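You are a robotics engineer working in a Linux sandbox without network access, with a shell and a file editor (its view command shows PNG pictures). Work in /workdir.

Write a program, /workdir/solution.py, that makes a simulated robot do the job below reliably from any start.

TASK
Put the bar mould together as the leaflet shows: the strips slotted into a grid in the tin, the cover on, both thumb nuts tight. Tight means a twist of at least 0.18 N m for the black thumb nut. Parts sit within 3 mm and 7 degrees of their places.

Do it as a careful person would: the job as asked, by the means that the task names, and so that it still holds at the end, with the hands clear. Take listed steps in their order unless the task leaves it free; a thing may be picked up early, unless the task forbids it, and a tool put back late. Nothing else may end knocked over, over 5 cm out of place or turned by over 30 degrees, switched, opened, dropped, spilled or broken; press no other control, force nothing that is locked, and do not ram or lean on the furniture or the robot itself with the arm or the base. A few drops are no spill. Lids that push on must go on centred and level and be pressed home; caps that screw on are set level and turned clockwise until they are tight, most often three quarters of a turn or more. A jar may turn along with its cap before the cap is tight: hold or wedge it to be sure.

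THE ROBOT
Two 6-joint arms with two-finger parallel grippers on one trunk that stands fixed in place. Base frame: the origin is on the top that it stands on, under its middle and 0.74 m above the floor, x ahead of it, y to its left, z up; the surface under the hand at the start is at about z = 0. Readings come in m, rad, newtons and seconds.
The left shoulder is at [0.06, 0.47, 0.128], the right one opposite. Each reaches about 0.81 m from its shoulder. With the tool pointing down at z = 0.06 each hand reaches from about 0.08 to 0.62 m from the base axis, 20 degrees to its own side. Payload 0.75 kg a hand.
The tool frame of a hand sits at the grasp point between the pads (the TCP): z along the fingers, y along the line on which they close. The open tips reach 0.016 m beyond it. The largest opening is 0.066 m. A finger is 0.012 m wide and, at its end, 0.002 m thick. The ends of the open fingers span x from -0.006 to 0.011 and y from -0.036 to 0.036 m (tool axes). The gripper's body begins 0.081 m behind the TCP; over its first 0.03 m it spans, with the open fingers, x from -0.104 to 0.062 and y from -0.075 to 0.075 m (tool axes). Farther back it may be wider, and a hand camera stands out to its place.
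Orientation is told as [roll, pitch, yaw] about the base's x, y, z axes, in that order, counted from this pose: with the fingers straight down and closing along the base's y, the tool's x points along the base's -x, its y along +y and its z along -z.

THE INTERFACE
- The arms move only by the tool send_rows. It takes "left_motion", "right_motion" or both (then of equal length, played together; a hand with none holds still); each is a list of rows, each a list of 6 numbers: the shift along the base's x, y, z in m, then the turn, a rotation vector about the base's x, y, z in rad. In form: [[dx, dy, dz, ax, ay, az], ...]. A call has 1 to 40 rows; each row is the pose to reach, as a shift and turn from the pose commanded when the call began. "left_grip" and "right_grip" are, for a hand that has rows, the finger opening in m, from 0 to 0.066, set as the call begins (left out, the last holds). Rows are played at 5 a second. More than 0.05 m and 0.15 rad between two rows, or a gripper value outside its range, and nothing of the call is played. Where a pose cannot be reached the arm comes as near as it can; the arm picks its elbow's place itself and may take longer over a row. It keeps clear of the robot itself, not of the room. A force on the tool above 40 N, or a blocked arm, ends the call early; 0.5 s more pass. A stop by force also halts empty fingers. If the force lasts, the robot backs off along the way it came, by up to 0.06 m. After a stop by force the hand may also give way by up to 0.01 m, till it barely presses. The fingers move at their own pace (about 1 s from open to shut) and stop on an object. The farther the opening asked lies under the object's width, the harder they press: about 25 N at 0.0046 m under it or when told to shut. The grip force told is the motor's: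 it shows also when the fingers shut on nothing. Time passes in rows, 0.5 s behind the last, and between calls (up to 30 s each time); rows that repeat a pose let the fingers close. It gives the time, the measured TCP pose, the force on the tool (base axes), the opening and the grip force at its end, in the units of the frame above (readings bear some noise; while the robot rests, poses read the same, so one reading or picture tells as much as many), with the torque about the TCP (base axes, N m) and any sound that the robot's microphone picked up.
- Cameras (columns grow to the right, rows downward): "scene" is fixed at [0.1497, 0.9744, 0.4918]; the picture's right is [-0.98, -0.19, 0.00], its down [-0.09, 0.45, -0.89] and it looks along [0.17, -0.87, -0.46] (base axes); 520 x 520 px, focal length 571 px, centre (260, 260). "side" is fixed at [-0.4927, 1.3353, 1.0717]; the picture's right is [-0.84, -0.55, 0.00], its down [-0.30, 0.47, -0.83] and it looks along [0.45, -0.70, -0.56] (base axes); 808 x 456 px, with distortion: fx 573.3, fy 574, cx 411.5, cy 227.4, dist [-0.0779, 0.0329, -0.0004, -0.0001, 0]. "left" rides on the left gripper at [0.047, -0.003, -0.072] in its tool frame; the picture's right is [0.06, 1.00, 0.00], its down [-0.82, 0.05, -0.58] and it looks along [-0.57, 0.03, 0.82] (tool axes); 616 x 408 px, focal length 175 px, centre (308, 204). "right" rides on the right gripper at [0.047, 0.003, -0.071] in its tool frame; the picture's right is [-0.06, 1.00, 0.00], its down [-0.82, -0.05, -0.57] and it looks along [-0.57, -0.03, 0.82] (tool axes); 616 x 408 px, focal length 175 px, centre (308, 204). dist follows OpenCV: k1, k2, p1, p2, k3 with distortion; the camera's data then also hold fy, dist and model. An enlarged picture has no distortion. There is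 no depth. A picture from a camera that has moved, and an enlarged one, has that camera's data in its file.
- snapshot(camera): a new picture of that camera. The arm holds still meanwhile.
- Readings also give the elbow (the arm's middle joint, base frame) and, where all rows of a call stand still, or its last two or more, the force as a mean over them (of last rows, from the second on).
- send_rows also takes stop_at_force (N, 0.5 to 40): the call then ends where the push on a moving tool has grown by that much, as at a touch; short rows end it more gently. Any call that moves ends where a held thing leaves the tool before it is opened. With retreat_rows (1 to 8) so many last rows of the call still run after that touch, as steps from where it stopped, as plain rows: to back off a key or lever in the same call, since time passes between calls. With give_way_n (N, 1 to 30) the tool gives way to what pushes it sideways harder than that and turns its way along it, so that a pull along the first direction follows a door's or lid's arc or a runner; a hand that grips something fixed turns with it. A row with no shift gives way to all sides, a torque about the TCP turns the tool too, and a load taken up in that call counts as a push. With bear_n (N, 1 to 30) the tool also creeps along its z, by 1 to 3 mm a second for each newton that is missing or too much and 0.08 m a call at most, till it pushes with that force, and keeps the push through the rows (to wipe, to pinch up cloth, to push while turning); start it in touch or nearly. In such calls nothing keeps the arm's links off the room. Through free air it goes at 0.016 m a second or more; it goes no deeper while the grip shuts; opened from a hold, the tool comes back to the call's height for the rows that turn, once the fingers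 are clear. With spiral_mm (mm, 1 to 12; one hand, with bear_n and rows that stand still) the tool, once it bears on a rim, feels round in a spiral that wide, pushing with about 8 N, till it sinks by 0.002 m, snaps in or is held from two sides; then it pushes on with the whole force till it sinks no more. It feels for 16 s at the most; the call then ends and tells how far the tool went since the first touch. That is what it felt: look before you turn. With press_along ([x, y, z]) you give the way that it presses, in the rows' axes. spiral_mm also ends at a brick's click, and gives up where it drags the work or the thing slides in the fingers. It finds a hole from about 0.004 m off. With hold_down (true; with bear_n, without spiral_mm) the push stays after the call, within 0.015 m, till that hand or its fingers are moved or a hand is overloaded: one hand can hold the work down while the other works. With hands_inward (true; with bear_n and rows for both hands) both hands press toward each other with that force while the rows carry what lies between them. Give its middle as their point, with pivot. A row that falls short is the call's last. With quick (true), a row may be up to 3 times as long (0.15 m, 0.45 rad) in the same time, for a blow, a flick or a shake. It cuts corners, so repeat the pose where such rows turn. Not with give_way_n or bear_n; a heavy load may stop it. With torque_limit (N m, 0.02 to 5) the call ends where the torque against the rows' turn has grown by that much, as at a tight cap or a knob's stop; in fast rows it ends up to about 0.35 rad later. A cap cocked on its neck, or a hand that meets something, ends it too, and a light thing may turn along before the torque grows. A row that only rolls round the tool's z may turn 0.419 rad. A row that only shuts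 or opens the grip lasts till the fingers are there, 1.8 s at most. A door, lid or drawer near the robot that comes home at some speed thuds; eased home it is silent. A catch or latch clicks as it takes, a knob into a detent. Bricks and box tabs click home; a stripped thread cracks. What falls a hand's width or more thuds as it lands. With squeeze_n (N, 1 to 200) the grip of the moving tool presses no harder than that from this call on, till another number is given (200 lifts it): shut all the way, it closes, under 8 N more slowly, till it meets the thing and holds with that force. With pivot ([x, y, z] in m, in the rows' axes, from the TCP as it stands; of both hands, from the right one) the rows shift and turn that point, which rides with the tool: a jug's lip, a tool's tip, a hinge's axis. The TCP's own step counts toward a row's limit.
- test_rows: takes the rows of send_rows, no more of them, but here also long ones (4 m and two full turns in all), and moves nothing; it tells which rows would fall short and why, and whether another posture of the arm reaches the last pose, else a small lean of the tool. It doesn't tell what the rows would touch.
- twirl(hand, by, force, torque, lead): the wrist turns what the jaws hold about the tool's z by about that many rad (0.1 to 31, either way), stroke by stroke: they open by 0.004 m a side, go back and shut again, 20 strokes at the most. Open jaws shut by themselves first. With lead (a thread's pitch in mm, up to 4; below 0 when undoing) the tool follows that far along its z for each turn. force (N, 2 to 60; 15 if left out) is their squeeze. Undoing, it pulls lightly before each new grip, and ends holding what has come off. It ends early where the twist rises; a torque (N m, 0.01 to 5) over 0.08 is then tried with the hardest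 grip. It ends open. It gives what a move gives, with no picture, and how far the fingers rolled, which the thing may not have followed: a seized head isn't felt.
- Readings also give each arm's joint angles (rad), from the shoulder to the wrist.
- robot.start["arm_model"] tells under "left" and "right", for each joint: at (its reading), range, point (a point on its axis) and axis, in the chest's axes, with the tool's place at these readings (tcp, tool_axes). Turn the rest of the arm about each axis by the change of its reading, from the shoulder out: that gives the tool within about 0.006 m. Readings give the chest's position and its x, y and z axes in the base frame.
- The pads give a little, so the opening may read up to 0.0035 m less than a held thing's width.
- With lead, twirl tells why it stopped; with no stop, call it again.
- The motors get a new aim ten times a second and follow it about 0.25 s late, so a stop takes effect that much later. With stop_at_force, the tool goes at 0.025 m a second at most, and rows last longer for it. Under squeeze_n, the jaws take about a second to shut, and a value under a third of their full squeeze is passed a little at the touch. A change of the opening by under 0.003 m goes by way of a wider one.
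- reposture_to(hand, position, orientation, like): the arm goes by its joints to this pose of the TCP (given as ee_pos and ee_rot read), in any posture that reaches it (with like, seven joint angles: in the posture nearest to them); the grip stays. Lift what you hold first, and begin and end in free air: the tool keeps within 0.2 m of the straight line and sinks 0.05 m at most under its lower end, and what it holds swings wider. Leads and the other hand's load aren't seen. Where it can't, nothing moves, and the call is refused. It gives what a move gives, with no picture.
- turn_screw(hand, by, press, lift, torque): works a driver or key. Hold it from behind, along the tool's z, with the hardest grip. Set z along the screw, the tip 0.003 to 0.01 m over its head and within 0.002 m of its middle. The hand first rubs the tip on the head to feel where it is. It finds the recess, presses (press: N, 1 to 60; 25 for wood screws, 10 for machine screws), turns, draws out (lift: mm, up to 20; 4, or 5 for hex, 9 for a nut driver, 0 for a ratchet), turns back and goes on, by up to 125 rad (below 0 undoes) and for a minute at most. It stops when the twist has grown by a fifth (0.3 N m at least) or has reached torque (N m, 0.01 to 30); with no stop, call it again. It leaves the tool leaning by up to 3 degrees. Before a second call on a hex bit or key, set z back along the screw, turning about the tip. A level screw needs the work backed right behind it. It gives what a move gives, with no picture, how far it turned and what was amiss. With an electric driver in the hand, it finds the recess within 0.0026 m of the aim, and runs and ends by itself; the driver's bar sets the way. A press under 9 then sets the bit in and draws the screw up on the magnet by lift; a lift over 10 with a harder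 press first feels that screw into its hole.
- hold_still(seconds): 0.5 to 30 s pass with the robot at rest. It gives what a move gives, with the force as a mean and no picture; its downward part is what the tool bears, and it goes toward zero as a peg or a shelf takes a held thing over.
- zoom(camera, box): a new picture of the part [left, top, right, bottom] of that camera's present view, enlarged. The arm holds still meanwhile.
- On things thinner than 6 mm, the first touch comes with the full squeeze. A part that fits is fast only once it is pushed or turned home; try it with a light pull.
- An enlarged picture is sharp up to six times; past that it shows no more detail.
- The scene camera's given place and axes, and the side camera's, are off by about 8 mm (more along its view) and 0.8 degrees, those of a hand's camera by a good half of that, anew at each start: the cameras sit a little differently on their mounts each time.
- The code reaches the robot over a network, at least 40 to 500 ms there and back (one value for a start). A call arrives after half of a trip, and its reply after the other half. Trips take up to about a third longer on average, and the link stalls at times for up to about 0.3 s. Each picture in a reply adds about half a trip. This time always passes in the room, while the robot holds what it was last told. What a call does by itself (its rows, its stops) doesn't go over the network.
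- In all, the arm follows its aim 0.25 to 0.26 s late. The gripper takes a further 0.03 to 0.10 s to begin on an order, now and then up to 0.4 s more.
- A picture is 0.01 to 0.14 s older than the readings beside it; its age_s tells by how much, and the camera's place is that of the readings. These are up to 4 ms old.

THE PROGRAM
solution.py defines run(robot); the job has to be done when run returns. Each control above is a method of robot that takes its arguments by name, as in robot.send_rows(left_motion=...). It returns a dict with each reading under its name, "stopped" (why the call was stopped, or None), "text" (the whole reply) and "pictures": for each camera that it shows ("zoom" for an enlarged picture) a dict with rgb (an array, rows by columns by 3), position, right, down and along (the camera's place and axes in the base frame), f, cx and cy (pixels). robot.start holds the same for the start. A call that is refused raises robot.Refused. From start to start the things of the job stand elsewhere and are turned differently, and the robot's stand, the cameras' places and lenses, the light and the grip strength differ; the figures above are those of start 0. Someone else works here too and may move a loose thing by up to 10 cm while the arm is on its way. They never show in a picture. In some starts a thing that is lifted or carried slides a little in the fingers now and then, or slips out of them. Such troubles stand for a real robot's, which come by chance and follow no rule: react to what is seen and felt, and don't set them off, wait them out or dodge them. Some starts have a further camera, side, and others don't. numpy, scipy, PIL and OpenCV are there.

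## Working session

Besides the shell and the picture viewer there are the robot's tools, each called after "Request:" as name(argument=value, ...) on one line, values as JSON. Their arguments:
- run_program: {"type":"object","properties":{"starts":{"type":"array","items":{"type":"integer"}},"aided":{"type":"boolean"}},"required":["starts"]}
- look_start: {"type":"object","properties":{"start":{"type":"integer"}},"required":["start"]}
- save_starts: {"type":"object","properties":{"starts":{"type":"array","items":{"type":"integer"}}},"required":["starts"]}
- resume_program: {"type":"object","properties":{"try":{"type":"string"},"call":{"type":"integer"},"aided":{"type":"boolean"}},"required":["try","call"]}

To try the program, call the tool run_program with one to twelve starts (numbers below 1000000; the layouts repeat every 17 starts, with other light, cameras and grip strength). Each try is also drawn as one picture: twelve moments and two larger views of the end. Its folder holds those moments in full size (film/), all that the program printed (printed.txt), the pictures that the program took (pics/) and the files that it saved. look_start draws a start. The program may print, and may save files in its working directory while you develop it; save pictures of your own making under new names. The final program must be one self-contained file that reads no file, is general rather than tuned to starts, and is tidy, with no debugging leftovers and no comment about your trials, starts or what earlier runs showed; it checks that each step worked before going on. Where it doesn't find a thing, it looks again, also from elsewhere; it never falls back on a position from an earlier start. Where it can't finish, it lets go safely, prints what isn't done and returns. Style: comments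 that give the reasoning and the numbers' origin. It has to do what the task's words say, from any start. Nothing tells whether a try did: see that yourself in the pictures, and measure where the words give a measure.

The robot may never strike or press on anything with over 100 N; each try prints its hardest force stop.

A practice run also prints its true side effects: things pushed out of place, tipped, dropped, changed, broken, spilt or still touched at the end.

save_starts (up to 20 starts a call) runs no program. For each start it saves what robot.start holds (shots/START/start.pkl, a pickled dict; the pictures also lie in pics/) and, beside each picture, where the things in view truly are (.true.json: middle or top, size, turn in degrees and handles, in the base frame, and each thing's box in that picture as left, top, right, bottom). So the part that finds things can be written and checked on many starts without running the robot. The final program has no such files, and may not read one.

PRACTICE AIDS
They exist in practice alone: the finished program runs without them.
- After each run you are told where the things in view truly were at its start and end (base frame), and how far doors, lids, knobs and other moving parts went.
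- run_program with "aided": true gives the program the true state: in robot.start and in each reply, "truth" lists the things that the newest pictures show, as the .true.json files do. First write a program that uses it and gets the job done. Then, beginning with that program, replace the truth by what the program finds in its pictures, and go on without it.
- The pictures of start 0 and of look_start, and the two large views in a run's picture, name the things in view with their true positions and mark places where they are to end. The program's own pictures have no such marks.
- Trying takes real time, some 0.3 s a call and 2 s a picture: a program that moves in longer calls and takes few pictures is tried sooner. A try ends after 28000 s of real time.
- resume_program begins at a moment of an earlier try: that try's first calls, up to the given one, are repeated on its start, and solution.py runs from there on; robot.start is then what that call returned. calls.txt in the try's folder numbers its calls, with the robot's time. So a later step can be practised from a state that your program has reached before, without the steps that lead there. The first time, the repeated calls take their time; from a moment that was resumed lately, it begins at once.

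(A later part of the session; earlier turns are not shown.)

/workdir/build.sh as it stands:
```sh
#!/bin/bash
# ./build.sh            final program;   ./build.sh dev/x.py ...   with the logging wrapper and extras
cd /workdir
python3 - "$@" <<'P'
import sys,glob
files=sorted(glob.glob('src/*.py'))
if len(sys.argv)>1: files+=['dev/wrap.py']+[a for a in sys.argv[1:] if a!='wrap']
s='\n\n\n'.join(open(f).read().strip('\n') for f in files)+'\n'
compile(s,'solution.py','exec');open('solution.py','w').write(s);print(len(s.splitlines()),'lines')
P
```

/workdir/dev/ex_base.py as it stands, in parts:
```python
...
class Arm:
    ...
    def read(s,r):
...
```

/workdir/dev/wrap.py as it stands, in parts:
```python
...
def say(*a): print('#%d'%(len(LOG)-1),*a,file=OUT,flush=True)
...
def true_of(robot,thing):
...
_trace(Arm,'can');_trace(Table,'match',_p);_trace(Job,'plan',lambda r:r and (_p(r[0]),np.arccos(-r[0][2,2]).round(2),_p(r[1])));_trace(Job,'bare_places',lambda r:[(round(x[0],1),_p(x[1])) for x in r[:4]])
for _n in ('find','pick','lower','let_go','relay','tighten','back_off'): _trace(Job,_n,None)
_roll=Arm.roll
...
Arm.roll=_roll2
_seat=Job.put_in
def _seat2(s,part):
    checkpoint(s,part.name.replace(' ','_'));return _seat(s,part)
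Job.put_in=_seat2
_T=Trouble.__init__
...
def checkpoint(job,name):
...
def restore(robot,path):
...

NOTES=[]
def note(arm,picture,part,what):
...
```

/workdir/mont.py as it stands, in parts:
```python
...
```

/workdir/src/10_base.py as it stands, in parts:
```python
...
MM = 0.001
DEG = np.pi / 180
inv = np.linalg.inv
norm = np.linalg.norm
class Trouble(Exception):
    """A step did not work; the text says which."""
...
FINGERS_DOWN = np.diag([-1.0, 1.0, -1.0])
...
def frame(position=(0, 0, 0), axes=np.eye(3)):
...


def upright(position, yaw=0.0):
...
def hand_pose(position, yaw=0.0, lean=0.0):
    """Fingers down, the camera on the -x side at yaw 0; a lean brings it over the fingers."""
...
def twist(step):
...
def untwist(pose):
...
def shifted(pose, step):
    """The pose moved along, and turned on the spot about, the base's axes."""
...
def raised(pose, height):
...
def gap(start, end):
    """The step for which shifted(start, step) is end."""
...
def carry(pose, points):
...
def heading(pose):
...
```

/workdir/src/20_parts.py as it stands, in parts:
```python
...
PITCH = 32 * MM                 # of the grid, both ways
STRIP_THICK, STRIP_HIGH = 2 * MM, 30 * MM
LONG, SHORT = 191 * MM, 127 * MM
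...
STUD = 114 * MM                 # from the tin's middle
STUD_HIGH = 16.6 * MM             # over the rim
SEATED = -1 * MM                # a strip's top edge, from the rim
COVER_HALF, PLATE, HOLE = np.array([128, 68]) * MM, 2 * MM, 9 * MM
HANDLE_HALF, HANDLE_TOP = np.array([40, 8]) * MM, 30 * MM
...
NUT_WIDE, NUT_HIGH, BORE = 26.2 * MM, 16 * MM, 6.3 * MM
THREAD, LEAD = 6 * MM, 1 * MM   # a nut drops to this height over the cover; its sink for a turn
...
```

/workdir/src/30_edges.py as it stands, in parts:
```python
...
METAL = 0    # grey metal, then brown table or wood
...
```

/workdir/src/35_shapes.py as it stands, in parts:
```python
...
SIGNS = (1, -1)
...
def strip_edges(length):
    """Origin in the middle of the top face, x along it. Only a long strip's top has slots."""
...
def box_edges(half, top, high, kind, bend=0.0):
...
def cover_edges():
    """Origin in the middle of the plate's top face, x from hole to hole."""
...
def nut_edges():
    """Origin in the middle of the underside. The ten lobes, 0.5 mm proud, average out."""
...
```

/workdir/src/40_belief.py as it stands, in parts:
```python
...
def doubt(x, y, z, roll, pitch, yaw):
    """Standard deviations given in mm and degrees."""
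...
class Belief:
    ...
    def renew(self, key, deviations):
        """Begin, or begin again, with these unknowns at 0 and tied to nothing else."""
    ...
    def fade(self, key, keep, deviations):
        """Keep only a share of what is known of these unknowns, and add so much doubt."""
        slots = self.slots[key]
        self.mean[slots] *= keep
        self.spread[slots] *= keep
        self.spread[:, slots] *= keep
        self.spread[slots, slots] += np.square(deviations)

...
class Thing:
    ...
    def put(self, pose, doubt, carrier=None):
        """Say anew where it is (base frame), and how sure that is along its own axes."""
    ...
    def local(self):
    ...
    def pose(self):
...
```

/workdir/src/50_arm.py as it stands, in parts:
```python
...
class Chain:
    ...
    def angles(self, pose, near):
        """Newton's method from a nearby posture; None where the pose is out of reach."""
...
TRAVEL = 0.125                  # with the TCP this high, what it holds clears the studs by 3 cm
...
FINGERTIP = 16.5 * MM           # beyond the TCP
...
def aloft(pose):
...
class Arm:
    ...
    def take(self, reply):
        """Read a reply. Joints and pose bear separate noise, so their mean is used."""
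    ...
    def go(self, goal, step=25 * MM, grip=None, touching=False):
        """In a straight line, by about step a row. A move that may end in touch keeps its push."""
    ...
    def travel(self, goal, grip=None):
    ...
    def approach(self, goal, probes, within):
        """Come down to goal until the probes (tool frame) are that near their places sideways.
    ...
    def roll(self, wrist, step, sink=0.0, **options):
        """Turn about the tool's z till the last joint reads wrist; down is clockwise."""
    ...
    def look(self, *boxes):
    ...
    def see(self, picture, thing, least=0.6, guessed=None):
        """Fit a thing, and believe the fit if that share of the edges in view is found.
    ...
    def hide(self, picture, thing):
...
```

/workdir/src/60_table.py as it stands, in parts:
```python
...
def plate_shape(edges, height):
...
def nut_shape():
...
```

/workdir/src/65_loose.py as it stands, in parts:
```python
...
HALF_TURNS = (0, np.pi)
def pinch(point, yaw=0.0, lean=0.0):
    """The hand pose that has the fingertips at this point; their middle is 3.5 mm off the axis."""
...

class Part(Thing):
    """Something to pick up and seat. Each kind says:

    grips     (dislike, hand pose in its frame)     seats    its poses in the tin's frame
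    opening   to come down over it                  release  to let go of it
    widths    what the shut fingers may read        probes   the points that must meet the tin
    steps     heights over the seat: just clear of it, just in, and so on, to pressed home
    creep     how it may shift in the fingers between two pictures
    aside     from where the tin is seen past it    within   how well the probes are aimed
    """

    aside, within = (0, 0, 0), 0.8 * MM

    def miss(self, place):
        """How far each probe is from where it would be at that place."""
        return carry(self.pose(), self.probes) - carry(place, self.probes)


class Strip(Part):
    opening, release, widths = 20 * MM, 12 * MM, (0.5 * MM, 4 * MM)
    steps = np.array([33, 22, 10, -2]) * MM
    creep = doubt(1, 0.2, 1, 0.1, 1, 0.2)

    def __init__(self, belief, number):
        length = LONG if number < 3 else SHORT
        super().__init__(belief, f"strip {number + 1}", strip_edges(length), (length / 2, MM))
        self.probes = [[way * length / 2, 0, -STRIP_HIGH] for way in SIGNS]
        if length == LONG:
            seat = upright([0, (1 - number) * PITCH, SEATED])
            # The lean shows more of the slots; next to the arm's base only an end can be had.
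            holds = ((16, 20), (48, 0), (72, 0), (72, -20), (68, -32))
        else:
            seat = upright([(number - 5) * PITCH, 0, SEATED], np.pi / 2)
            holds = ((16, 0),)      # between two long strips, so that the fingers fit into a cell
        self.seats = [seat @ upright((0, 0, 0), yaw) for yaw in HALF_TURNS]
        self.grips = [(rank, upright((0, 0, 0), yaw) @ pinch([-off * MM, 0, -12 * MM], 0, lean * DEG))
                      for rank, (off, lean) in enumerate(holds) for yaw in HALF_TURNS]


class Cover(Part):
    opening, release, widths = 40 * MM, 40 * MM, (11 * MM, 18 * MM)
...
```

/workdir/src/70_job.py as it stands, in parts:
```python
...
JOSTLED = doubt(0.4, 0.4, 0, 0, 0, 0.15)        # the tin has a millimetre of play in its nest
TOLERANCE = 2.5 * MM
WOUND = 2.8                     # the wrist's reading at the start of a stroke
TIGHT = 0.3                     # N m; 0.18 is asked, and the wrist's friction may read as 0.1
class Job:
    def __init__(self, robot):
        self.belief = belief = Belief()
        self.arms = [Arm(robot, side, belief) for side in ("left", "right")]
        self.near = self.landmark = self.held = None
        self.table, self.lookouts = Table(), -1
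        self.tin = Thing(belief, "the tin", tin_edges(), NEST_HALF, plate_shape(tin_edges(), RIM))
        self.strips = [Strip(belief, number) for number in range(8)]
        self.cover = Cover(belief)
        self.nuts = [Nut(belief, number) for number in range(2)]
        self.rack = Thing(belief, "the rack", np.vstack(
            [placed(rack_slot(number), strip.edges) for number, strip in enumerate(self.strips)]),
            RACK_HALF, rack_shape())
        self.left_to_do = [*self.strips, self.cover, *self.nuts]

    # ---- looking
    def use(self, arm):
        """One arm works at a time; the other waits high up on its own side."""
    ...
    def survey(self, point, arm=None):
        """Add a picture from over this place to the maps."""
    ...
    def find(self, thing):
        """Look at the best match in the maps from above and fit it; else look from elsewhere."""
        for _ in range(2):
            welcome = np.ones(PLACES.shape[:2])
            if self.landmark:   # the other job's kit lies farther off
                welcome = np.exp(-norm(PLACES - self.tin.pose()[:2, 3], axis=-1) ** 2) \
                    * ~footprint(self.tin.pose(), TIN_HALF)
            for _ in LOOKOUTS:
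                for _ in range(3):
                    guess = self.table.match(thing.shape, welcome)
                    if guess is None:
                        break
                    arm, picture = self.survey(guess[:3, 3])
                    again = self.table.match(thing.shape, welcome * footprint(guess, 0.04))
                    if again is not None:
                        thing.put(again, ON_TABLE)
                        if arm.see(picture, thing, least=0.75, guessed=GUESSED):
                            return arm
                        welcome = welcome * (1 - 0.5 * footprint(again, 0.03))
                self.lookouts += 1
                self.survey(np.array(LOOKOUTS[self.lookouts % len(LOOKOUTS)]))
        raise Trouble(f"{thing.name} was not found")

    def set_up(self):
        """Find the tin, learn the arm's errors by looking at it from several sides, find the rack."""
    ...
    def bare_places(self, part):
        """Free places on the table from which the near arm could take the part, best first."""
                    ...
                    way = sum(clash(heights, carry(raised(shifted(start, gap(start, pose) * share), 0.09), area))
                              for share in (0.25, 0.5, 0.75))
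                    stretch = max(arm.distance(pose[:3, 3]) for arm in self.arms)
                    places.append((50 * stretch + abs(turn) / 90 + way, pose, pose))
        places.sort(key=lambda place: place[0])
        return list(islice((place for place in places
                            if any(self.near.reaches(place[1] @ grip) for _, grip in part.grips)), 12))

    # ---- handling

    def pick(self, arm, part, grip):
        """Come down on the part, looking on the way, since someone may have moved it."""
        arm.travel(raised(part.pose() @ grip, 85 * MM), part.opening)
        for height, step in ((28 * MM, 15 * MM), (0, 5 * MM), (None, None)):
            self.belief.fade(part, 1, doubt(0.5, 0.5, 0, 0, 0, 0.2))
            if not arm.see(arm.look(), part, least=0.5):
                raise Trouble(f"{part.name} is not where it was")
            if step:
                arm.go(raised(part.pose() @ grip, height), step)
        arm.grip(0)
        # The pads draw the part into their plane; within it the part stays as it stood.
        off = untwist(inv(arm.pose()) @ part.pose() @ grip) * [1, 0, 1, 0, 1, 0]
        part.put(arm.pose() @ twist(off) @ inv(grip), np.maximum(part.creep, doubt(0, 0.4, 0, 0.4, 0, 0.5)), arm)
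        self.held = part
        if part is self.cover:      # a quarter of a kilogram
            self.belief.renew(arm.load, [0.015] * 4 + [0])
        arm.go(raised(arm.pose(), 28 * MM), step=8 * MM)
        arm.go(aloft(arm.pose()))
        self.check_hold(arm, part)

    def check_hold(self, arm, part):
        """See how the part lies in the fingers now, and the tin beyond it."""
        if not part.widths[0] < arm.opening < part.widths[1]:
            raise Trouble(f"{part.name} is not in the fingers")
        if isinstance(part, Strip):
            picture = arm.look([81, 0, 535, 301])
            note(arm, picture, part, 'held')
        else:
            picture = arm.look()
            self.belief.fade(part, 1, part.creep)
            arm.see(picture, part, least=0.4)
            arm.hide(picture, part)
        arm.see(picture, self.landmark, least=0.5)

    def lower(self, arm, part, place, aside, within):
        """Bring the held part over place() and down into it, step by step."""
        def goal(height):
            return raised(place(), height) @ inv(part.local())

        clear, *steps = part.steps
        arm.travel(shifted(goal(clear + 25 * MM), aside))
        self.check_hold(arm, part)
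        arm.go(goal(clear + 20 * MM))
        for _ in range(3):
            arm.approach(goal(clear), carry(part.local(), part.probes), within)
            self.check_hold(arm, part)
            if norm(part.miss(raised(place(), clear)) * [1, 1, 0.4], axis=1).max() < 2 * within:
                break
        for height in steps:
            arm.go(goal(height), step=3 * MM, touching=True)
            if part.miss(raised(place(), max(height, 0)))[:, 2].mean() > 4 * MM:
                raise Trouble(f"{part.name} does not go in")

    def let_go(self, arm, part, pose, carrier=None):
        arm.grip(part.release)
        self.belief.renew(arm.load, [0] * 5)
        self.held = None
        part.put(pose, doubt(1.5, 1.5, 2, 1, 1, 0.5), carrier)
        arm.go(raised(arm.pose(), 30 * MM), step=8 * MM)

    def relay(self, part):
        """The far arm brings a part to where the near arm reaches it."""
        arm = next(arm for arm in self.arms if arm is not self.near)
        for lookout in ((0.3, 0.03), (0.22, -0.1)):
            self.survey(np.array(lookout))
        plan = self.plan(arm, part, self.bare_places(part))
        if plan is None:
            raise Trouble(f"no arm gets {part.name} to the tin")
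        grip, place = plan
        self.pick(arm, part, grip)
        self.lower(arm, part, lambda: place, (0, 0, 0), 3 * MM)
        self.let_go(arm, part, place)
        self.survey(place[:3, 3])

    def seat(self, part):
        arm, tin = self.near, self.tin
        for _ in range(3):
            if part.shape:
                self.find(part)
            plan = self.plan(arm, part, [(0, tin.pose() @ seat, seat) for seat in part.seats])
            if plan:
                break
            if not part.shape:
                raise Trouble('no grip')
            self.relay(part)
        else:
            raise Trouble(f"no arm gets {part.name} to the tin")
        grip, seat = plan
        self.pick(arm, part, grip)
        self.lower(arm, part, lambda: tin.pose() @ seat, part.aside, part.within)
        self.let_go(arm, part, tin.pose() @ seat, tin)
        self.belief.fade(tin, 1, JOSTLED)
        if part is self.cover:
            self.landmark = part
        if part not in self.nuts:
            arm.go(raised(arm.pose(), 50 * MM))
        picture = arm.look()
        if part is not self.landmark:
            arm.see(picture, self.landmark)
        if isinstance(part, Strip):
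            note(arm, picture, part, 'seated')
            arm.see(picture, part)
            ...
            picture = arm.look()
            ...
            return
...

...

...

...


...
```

View /workdir/tmp/a.png

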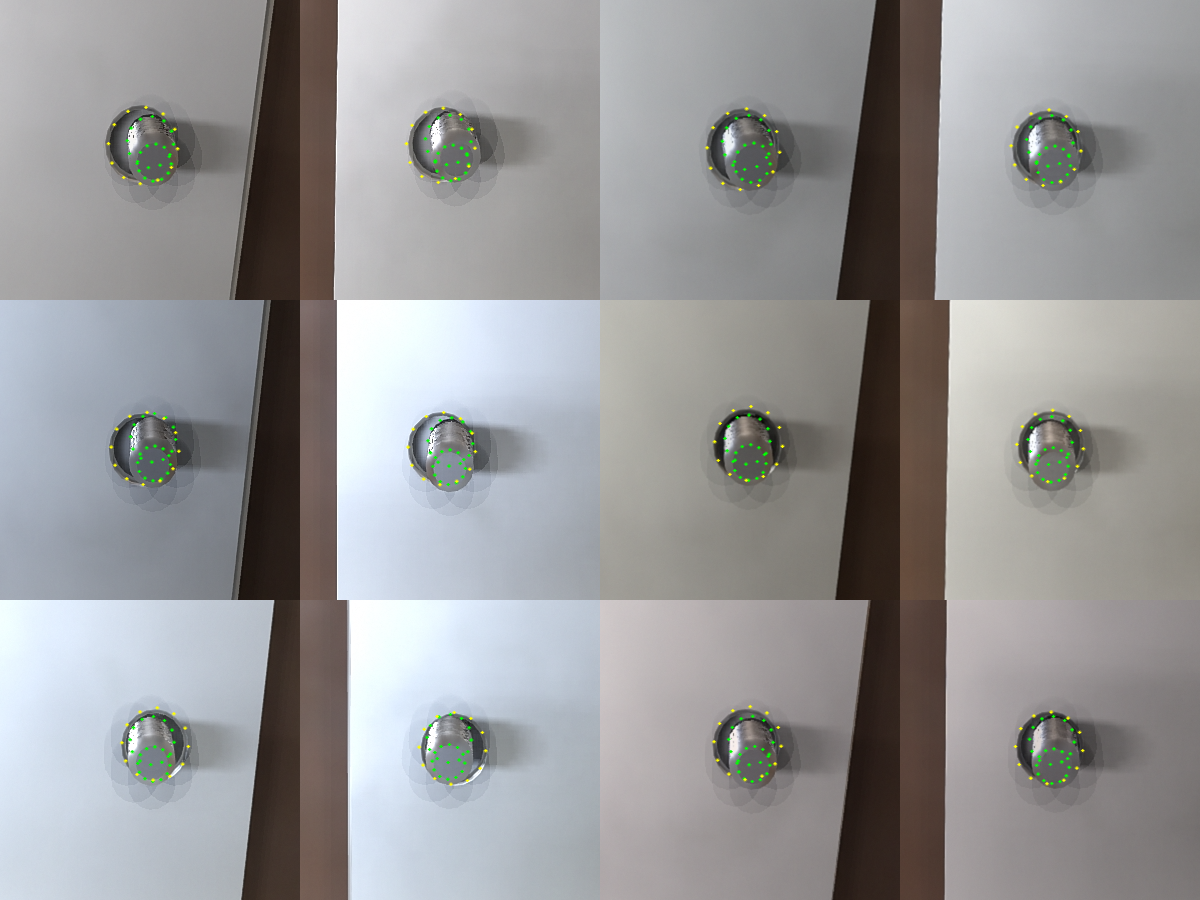

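```bash
cd /workdir; for s in 136 137 139 141 143 146 147 150; do echo -n "$s: "; grep -A1 -E 'note (seated|aside)' runs/022_start$s/trace.txt | grep ' see ' | awk '{printf "%s%s ", $7, (NR%2?"":" |")}'; echo; done; for s in 137 150; do grep -A1 -E 'note aside' runs/022_start$s/trace.txt | grep ' see ' | sed -E 's/.* st (\[[^]]*\]).*/\1/'; done; awk '/CHECKPOINT the_cover/{p=1} p' runs/022_start147/trace.txt | grep -v ' go ' | head -70 | cut -c1-150 | grep -v 'the tin'
```

```text
136: 50/53 18/51 | 46/53 19/51 | 35/54 18/52 | 
137: 51/53 20/51 | 46/52 19/51 | 42/52 18/51 | 38/38 42/42 | 42/42 36/42 | 42/42 30/42 | 42/42 26/42 | 33/42 17/42 | 
139: 42/49 20/51 | 43/50 17/49 | 41/48 19/50 | 37/37 42/42 | 39/39 36/42 | 42/42 29/42 | 39/39 26/42 | 42/42 17/42 | 
141: 42/53 19/53 | 32/51 17/52 | 22/50 17/53 | 42/42 38/42 | 42/42 33/42 | 38/42 29/42 | 34/42 23/42 | 29/42 17/42 | 
143: 41/50 18/52 | 38/54 19/52 | 34/52 17/52 | 42/42 42/42 | 41/42 35/42 | 41/42 31/42 | 41/42 25/42 | 36/42 17/42 | 
146: 25/56 17/53 | 22/56 16/53 | 25/54 13/53 | 41/42 39/42 | 42/42 34/42 | 39/42 28/42 | 36/42 24/42 | 29/42 21/42 | 
147: 44/55 18/52 | 34/53 16/53 | 29/54 17/53 | 42/42 39/42 | 42/42 34/42 | 42/42 28/42 | 36/42 24/42 | 28/42 17/42 | 
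150: 23/56 18/51 | 46/52 18/52 | 35/52 18/52 | 41/42 41/42 | 42/42 39/42 | 42/42 30/42 | 37/42 26/42 | 28/42 16/42 | 
[-0.1 -0.3 -0.1 -0.  -3.3  1.2]
[-0.1 -0.2  0.  -0.  -3.8  3.8]
[ 0.3 -0.3 -0.5 -0.1 -6.9  5.2]
[ 0.3 -0.3 -0.7 -0.  -2.7  2.1]
[ 0.4  0.1 -0.6 -0.  -4.  -0.9]
[ 0.3  0.5 -0.5 -0.  -5.7  0.5]
[  0.4   0.2  -0.2  -0.  -10.4  -1.3]
[ 0.1 -0.2 -0.6 -0.  -2.1  3.6]
[0. 0. 0. 0. 0. 0.]
[-0.3 -0.6 -0.1 -0.  -5.   1.1]
[ 0.5 -0.1 -0.5 -0.  -3.4  3.4]
[-0.7  0.4  1.4  0.5 18.1 -4.7]
[-0.5  0.7 -0.7 -0.  -5.1 -1.3]
[-0.6  0.3 -0.8  0.  -4.  -0.6]
[-0.7  0.7  1.6  0.4 17.9 -0.2]
[-0.6 -0.2  2.4  0.  11.3  1.6]
#269 CHECKPOINT the_cover
#269 >>> find the cover clock 391.0
#269 match -> None
#271 match -> None
#273 match -> (array([358., -42.,   2.]), 15)
#275 match -> (array([358., -42.,   2.]), 15)
#275 see l the cover NO 201/272   tw [ 1.2 -1.5 -0.4 -0.4 -1.3  3.3] st [0. 0. 0. 0. 0. 0.] TRUE-B [5. 1. 0.] yaw 1.0 tilt 0/0.0
#275 match -> None
#280 match -> (array([464.,  -6.,   2.]), 18)
#283 match -> None
#283 match -> None
#286 match -> None
#289 match -> None
#291 match -> None
#294 match -> None
#296 match -> None
#298 match -> (array([362., -36.,   2.]), 12)
#300 match -> (array([362., -40.,   2.]), 15)
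#300 see l the cover NO 186/264   tw [-0.5 -1.6 -0.3 -0.5 -1.7  8.9] st [0. 0. 0. 0. 0. 0.] TRUE-B [ 1. -1.  0.] yaw 1.0 tilt 0/0.0
#300 match -> None
#302 match -> None
#304 match -> None
#307 match -> None
#309 match -> None
#312 match -> None
#314 match -> None
#317 match -> None
#319 match -> None
#321 TROUBLE the cover was not found
#321 >>> back_off clock 509.0
#321 >>> find the cover clock 509.0
#321 match -> (array([360., -34.,   2.]), 12)
#323 match -> (array([362., -40.,   2.]), 15)
#323 see l the cover OK 197/258   tw [-0.3 -1.7 -0.4 -0.7 -1.5 10.5] st [-0.4 -1.7 -0.1 -0.2 -0.3  9.9] TRUE-B [1.  0.7 0.1] yaw 0.4 tilt 0/0.0
#323 >>> plan the cover clock 514.3
#323 plan -> None
#323 >>> relay the cover clock 514.3
#328 >>> bare_places the cover clock 525.5
#328 bare_places -> [(np.float64(24.7), (array([200.,   0.,   2.]), 1)), (np.float64(25.0), (array([220.,   0.,   2.]), 1)), (np.float64(25.2), (array
#328 >>> plan the cover clock 525.5
#329 can -> True
#330 can -> True
#330 plan -> ((array([ 3.5,  0. , 30.5]), 180), np.float64(0.0), (array([200.,   0.,   2.]), 1))
#330 >>> pick the cover clock 525.5
#332 see r the cover OK 177/198   tw [ 1.  -0.7 -1.1  7.3  4.  -2.6] st [ 4.6 -0.3 -0.2 -0.1  0.2 15.7] TRUE-B [-3.5 -1.9  0.2] yaw 0.1 tilt 0/0.0
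```

```bash
cd /workdir; c=$(grep 'note aside strip 8' runs/022_start147/trace.txt | cut -d' ' -f1 | tr -d '#'); c2=$(grep 'note seated strip 2' runs/022_start146/trace.txt | cut -d' ' -f1 | tr -d '#'); python3 mont.py tmp/a.png 2 1.2 runs/022_start147/ov0275.jpg runs/022_start147/ov0300.jpg runs/022_start147/ov$(printf %04d $c).jpg runs/022_start146/ov$(printf %04d $c2).jpg
```

```text
(no output)
```

View /workdir/tmp/a.png

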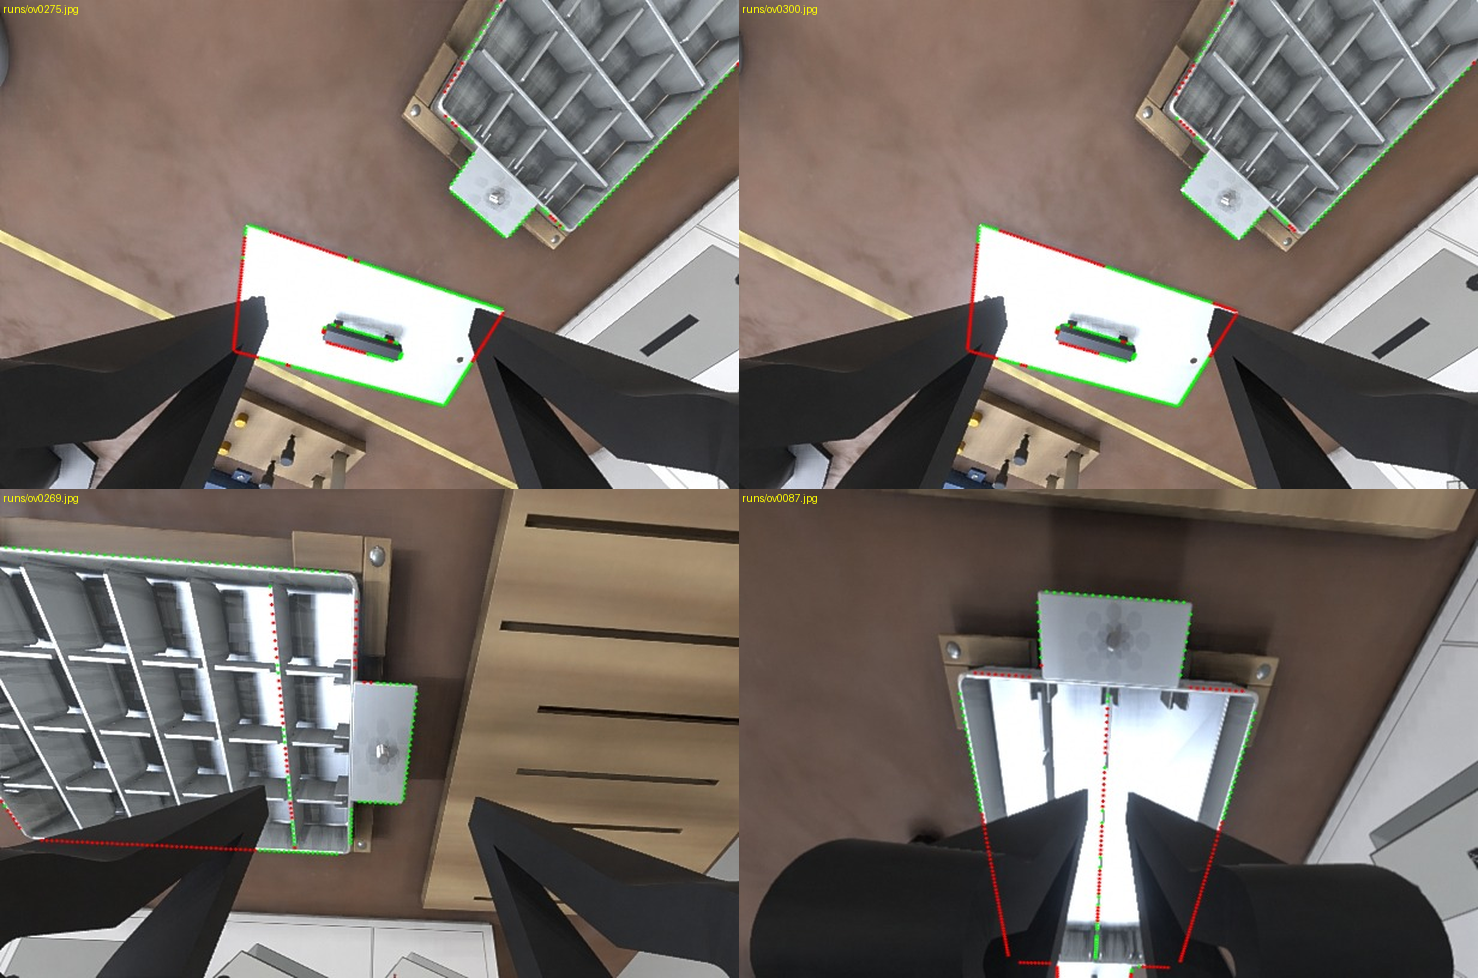

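```bash
cd /workdir; cp -r src tmp/src_022; python3 - <<'E'
import re
def sub(f,a,b,n=1):
    s=open(f).read();assert s.count(a)>=1,(f,a);open(f,'w').write(s.replace(a,b) if n==0 else s.replace(a,b,n))
# belief: modes
sub('src/40_belief.py','''        """Keep only a share of what is known of these unknowns, and add so much doubt."""''','''        """Keep only a share of what is known of these unknowns, and add so much doubt: to each
        by itself or, given as rows, in ways in which they change together."""''')
sub('src/40_belief.py','''        self.spread[slots, slots] += np.square(deviations)''','''        ways = deviations if np.ndim(deviations) == 2 else np.diag(deviations)
        self.spread[np.ix_(slots, slots)] += ways.T @ ways''')
s=open('src/65_loose.py').read()
a=s.index('class Part(Thing)')
s=s[:a]+'''class Part(Thing):
    """Something to pick up and seat. Each kind says:

    grips     (dislike, hand pose in its frame)     seats    its poses in the tin's frame
    opening   to come down over it                  release  to let go of it
    widths    what the shut fingers may read        probes   the points that must meet the tin
    steps     heights over the seat: just clear of it, just in, and so on, to pressed home
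    aside     from where the tin is seen past it    within   how well the probes are aimed
    unseen    how far it may have slid down in the fingers without the camera telling
    """

    aside, within, unseen = (0, 0, 0), 0.8 * MM, 0

    def miss(self, place):
        """How far each probe is from where it would be at that place."""
        return carry(self.pose(), self.probes) - carry(place, self.probes)

    def slides(self):
        """The ways in which it may shift in the fingers: down, and swinging about the pads."""
        hand = inv(self.local())
        pads, axis = carry(hand, [0, 0, FINGERTIP - 6 * MM]), hand[:3, 1]
        return np.vstack([np.diag(doubt(0.2, 0.2, 2, 0.4, 0.4, 0.2)),
                          np.r_[np.cross(pads, axis), axis] * 2 * DEG])


class Strip(Part):
    opening, release, widths = 20 * MM, 12 * MM, (0.5 * MM, 4 * MM)
    steps, unseen = np.array([33, 22, 10, -2]) * MM, 5 * MM

    def __init__(self, belief, number):
        length = LONG if number < 3 else SHORT
        super().__init__(belief, f"strip {number + 1}", strip_edges(length), (length / 2, MM))
        self.probes = [[way * length / 2, 0, -STRIP_HIGH] for way in SIGNS]
        if length == LONG:
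            seat = upright([0, (1 - number) * PITCH, SEATED])
            # The lean shows the tin's end; next to the arm's base only an end can be had.
            holds = ((0, 20), (0, 0), (48, 0), (72, 0), (72, -20), (68, -32))
        else:
            seat = upright([(number - 5) * PITCH, 0, SEATED], np.pi / 2)
            holds = ((16, 0),)      # between two long strips, so that the fingers fit into a cell
        self.seats = [seat @ upright((0, 0, 0), yaw) for yaw in HALF_TURNS]
        self.grips = [(rank, upright((0, 0, 0), yaw) @ pinch([-off * MM, 0, -12 * MM], 0, lean * DEG))
                      for rank, (off, lean) in enumerate(holds) for yaw in HALF_TURNS]


class Cover(Part):
    opening, release, widths = 40 * MM, 40 * MM, (11 * MM, 18 * MM)
    steps = np.array([STUD_HIGH + 3 * MM, 11 * MM, -4 * MM])
    probes = [[way * STUD, 0, -PLATE] for way in SIGNS]
    seats = [upright([0, 0, PLATE], yaw) for yaw in HALF_TURNS]
    grips = [(abs(lean) / 8, pinch([0, 0, HANDLE_TOP - 16 * MM], yaw, lean * DEG))
             for lean in (0, -12, 12, -24) for yaw in HALF_TURNS]
    aside = (-60 * MM, 30 * MM, 0)

    def __init__(self, belief):
        super().__init__(belief, "the cover", cover_edges(), COVER_HALF,
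                         plate_shape(box_edges(COVER_HALF, 0, PLATE, METAL), PLATE))


class Nut(Part):
    opening, release, widths = 42 * MM, 42 * MM, (23 * MM, 28.5 * MM)
    steps = np.array([STUD_HIGH - PLATE - THREAD + 3 * MM, -1.5 * MM])
    probes, within = [[0, 0, 0]], 0.6 * MM
    # The pads lie on the lobes, 10 mm up, and the tool's axis goes through the nut's middle.
    grips = [(abs(lean) / 5, hand_pose([0, 0, 10 * MM], yaw * DEG, lean * DEG)
              @ frame([0, 0, 6 * MM - FINGERTIP])) for lean in (0, -20, 20) for yaw in range(0, 360, 15)]

    def __init__(self, belief, number):
        super().__init__(belief, f"thumb nut {number + 1}", nut_edges(), [NUT_WIDE / 2] * 2,
                         nut_shape())
        self.seats = [upright([SIGNS[number] * STUD, 0, PLATE + THREAD], yaw * DEG)
                      for yaw in range(0, 360, 30)]
'''
open('src/65_loose.py','w').write(s)

s=open('src/70_job.py').read()
s=s.replace("least=0.75, guessed","least=0.65, guessed")
s=s.replace("        self.left_to_do = [*self.strips, self.cover, *self.nuts]\n","")
a=s.index('    # ---- handling')
s=s[:a]+'''    # ---- handling

    def pick(self, arm, part, grip):
        """Come down on the part, looking on the way, since someone may have moved it."""
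        arm.travel(raised(part.pose() @ grip, 85 * MM), part.opening)
        for height, step in ((28 * MM, 15 * MM), (0, 5 * MM), (None, None)):
            self.belief.fade(part, 1, doubt(0.5, 0.5, 0, 0, 0, 0.2))
            if not arm.see(arm.look(), part, least=0.5):
                raise Trouble(f"{part.name} is not where it was")
            if step:
                arm.go(raised(part.pose() @ grip, height), step)
        arm.grip(0)
        self.held, self.came_from = part, (part.pose(), part.carrier)
        # The pads draw the part into their plane; within it the part stays as it stood.
        off = untwist(inv(arm.pose()) @ part.pose() @ grip) * [1, 0, 1, 0, 1, 0]
        part.put(arm.pose() @ twist(off) @ inv(grip), doubt(0.4, 0.4, 0.4, 0.4, 0.4, 0.5), arm)
        if part is self.cover:      # a quarter of a kilogram
            self.belief.renew(arm.load, [0.015] * 4 + [0])
        arm.go(raised(arm.pose(), 28 * MM), step=8 * MM)
        arm.go(aloft(arm.pose()))
        self.check_hold(arm, part)

    def check_hold(self, arm, part):
        """See how the part lies in the fingers now, and the tin beyond it."""
        if not part.widths[0] < arm.opening < part.widths[1]:
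            raise Trouble(f"{part.name} is not in the fingers")
        picture = arm.look()
        if not part.unseen:
            self.belief.fade(part, 1, part.slides())
            arm.see(picture, part, least=0.4)
            arm.hide(picture, part)
        arm.see(picture, self.landmark, least=0.5)

    def lower(self, arm, part, place, aside, within):
        """Bring the held part over place() and down into it, step by step.

        The camera is least sure along its own view, so that is where new attempts are made."""
        def target(height):
            return shifted(place(), nudge * along + [0, 0, height])

        def goal(height):
            return target(height) @ inv(part.local())

        clear, *steps = part.steps
        along = np.cross((place() @ inv(part.local()))[:3, 1], [0, 0, 1])
        for nudge in np.array([0, 0, 2, -2]) * MM:
            arm.travel(shifted(goal(clear + 25 * MM), aside))
            self.check_hold(arm, part)
            arm.go(goal(clear + 20 * MM))
            for _ in range(3):
                arm.approach(goal(clear), carry(part.local(), part.probes), within)
                self.check_hold(arm, part)
                if norm(part.miss(target(clear)) * [1, 1, 0.4], axis=1).max() < 2 * within:
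                    break
            for height in steps:
                arm.go(goal(height), step=3 * MM, touching=True)
                lag = part.miss(target(max(height, 0)))[:, 2].mean()
                if lag > 4 * MM + part.unseen * (height < 0):
                    break
            else:
                return
            arm.go(raised(arm.pose(), clear + 10 * MM - height - lag), step=5 * MM)
            self.belief.fade(self.tin, 1, JOSTLED)
        raise Trouble(f"{part.name} does not go in")

    def let_go(self, arm, part, pose, carrier=None):
        arm.grip(part.release)
        self.belief.renew(arm.load, [0] * 5)
        self.held = None
        part.put(pose, doubt(1.5, 1.5, 2, 1, 1, 0.5), carrier)
        arm.go(raised(arm.pose(), 30 * MM), step=8 * MM)

    def relay(self, part):
        """The far arm brings a part to where the near arm reaches it."""
        arm = next(arm for arm in self.arms if arm is not self.near)
        for lookout in ((0.3, 0.03), (0.22, -0.1)):
            self.survey(np.array(lookout))
        plan = self.plan(arm, part, self.bare_places(part))
        if plan is None:
            raise Trouble(f"no arm gets {part.name} to the tin")
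        grip, place = plan
        self.pick(arm, part, grip)
        self.lower(arm, part, lambda: place, (0, 0, 0), 3 * MM)
        self.let_go(arm, part, place)
        self.survey(place[:3, 3])

    def seat(self, part):
        arm, tin = self.near, self.tin
        for _ in range(3):
            if part.shape:
                self.find(part)
            plan = self.plan(arm, part, [(0, tin.pose() @ seat, seat) for seat in part.seats])
            if plan or not part.shape:
                break
            self.relay(part)
        if not plan:
            raise Trouble(f"no arm gets {part.name} to the tin")
        grip, seat = plan
        self.pick(arm, part, grip)
        self.lower(arm, part, lambda: tin.pose() @ seat, part.aside, part.within)
        self.let_go(arm, part, tin.pose() @ seat, tin)
        self.belief.fade(tin, 1, JOSTLED)
        arm.go(raised(arm.pose(), 40 * MM))
        picture = arm.look()
        if part is self.cover:
            self.landmark = part
        else:
            arm.see(picture, self.landmark)
        if part.shape and not (arm.see(picture, part)
                               and norm(part.miss(tin.pose() @ seat), axis=1).max() < TOLERANCE):
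            raise Trouble(f"{part.name} does not sit in its place")

    def tighten(self, nut):
        """Run the nut down lightly and fast; do the last turn slowly, with the hardest grip."""
        def over(height):
            return hand_pose(nut.pose()[:3, 3] + [0, 0, 4 * MM + FINGERTIP + height],
                             heading(arm.pose() @ frame(axes=FINGERS_DOWN)))

        arm, stops = self.near, 0
        arm.travel(aloft(arm.pose()), nut.opening)
        arm.travel(over(50 * MM))
        arm.roll(WOUND, 0.3)
        self.belief.fade(self.tin, 1, 2 * JOSTLED)
        picture = arm.look()
        arm.see(picture, self.cover)
        arm.see(picture, nut)
        arm.go(over(0), step=8 * MM)
        for _ in range(25):
            picture = arm.look()
            self.belief.fade(nut, 1, doubt(0.3, 0.3, 0.7, 0.2, 0.2, 0))
            if not arm.see(picture, nut):
                raise Trouble(f"{nut.name} is not on its stud")
            height = nut.local()[2, 3] - PLATE
            for _ in range(3):
                if np.abs(gap(over(0), arm.pose()) / [1.5, 1.5, 1.5, 30, 30, 1e3]).max() > MM:
                    arm.go(over(0), step=5 * MM)
            last = stops or height < 1.6 * LEAD
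            arm.grip(0, 200 if last else 15)
            if not nut.widths[0] < arm.opening < nut.widths[1]:
                raise Trouble(f"{nut.name} is not in the fingers")
            if last:
                step = 0.03 if stops > 1 else 0.06
                stopped = arm.roll(arm.angles[5] - 39 * step, step, torque_limit=TIGHT)
            else:
                stopped = arm.roll(-WOUND, 0.3, LEAD * WOUND / np.pi, torque_limit=0.22)
            turned = WOUND - arm.angles[5]
            arm.grip(nut.release)
            stops = max(stops, last) + 1 if stopped else 0
            if stops > 2 and turned < 0.5 and height < 1.5 * MM:
                arm.go(raised(arm.pose(), 30 * MM), step=8 * MM)
                return
            arm.roll(WOUND, 0.3)
        raise Trouble(f"{nut.name} does not get tight")

    # ---- when a step has not worked

    def back_off(self):
        for arm in self.arms:
            if arm.pose()[2, 3] < TRAVEL:
                arm.go(aloft(arm.pose()), step=8 * MM)

    def recover(self):
        """Get both hands empty and clear. What is still held goes back to where it came from."""
        self.back_off()
        part = self.held
        if part:
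            arm, (pose, carrier) = part.carrier, self.came_from
            if part.widths[0] < arm.opening < part.widths[1]:
                self.lower(arm, part, lambda: pose, (0, 0, 0), part.within)
            self.let_go(arm, part, pose, carrier)
            self.back_off()

    def insist(self, step, part):
        for _ in range(5):
            try:
                return step(part)
            except Trouble as trouble:
                print(trouble)
                self.recover()
                if part.carrier is self.tin and step != self.tighten:
                    raise
        raise Trouble("five attempts failed")


def run(robot):
    job = Job(robot)
    steps = [(job.seat, part, "in its place") for part in (*job.strips, job.cover, *job.nuts)] \\
        + [(job.tighten, nut, "tight") for nut in job.nuts]
    try:
        job.set_up()
        while steps:
            step, part, state = steps[0]
            job.insist(step, part)
            print(part.name, "is", steps.pop(0)[2])
    except Trouble as trouble:
        print(f"Stopped: {trouble}. Not done:", ", ".join(f"{part.name} {state}" for _, part, state in steps))
    job.use(None)
'''
open('src/70_job.py','w').write(s)

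s=open('dev/wrap.py').read()
s=s.replace("""_seat=Job.put_in
def _seat2(s,part):
    checkpoint(s,part.name.replace(' ','_'));return _seat(s,part)
Job.put_in=_seat2""","""_seat=Job.insist
def _seat2(s,step,part):
    checkpoint(s,('' if step==s.seat else 'tighten_')+part.name.replace(' ','_'));return _seat(s,step,part)
Job.insist=_seat2
_hold=Job.check_hold
def _hold2(s,arm,part):
    _hold(s,arm,part)
    if part.unseen: say('held',part.name,true_of(arm.robot,part))
Job.check_hold=_hold2""")
s=s.replace("'tighten','back_off')","'tighten','recover')")
s=s[:s.index('NOTES=[]')]
open('dev/wrap.py','w').write(s)
E
cat > dev/resume.py <<'E'
def experiment(robot):
    import glob
    src=open('/workdir/tmp/resume.txt').read().split() if False else RESUME
    job=restore(robot,'/workdir/runs/%s/ck_%s.pkl'%tuple(src))
    for a in job.arms: a.take(robot.start)
    steps=[(job.seat,p) for p in (*job.strips,job.cover,*job.nuts)]+[(job.tighten,n) for n in job.nuts]
    names=[('' if s==job.seat else 'tighten_')+p.name.replace(' ','_') for s,p in steps]
    try:
        for s,p in steps[names.index(src[1]):]:
            job.insist(s,p);print(p.name,'ok')
    except Trouble as t: print('Stopped',t)
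    job.use(None)
E
./build.sh wrap
```

```text
1484 lines
```

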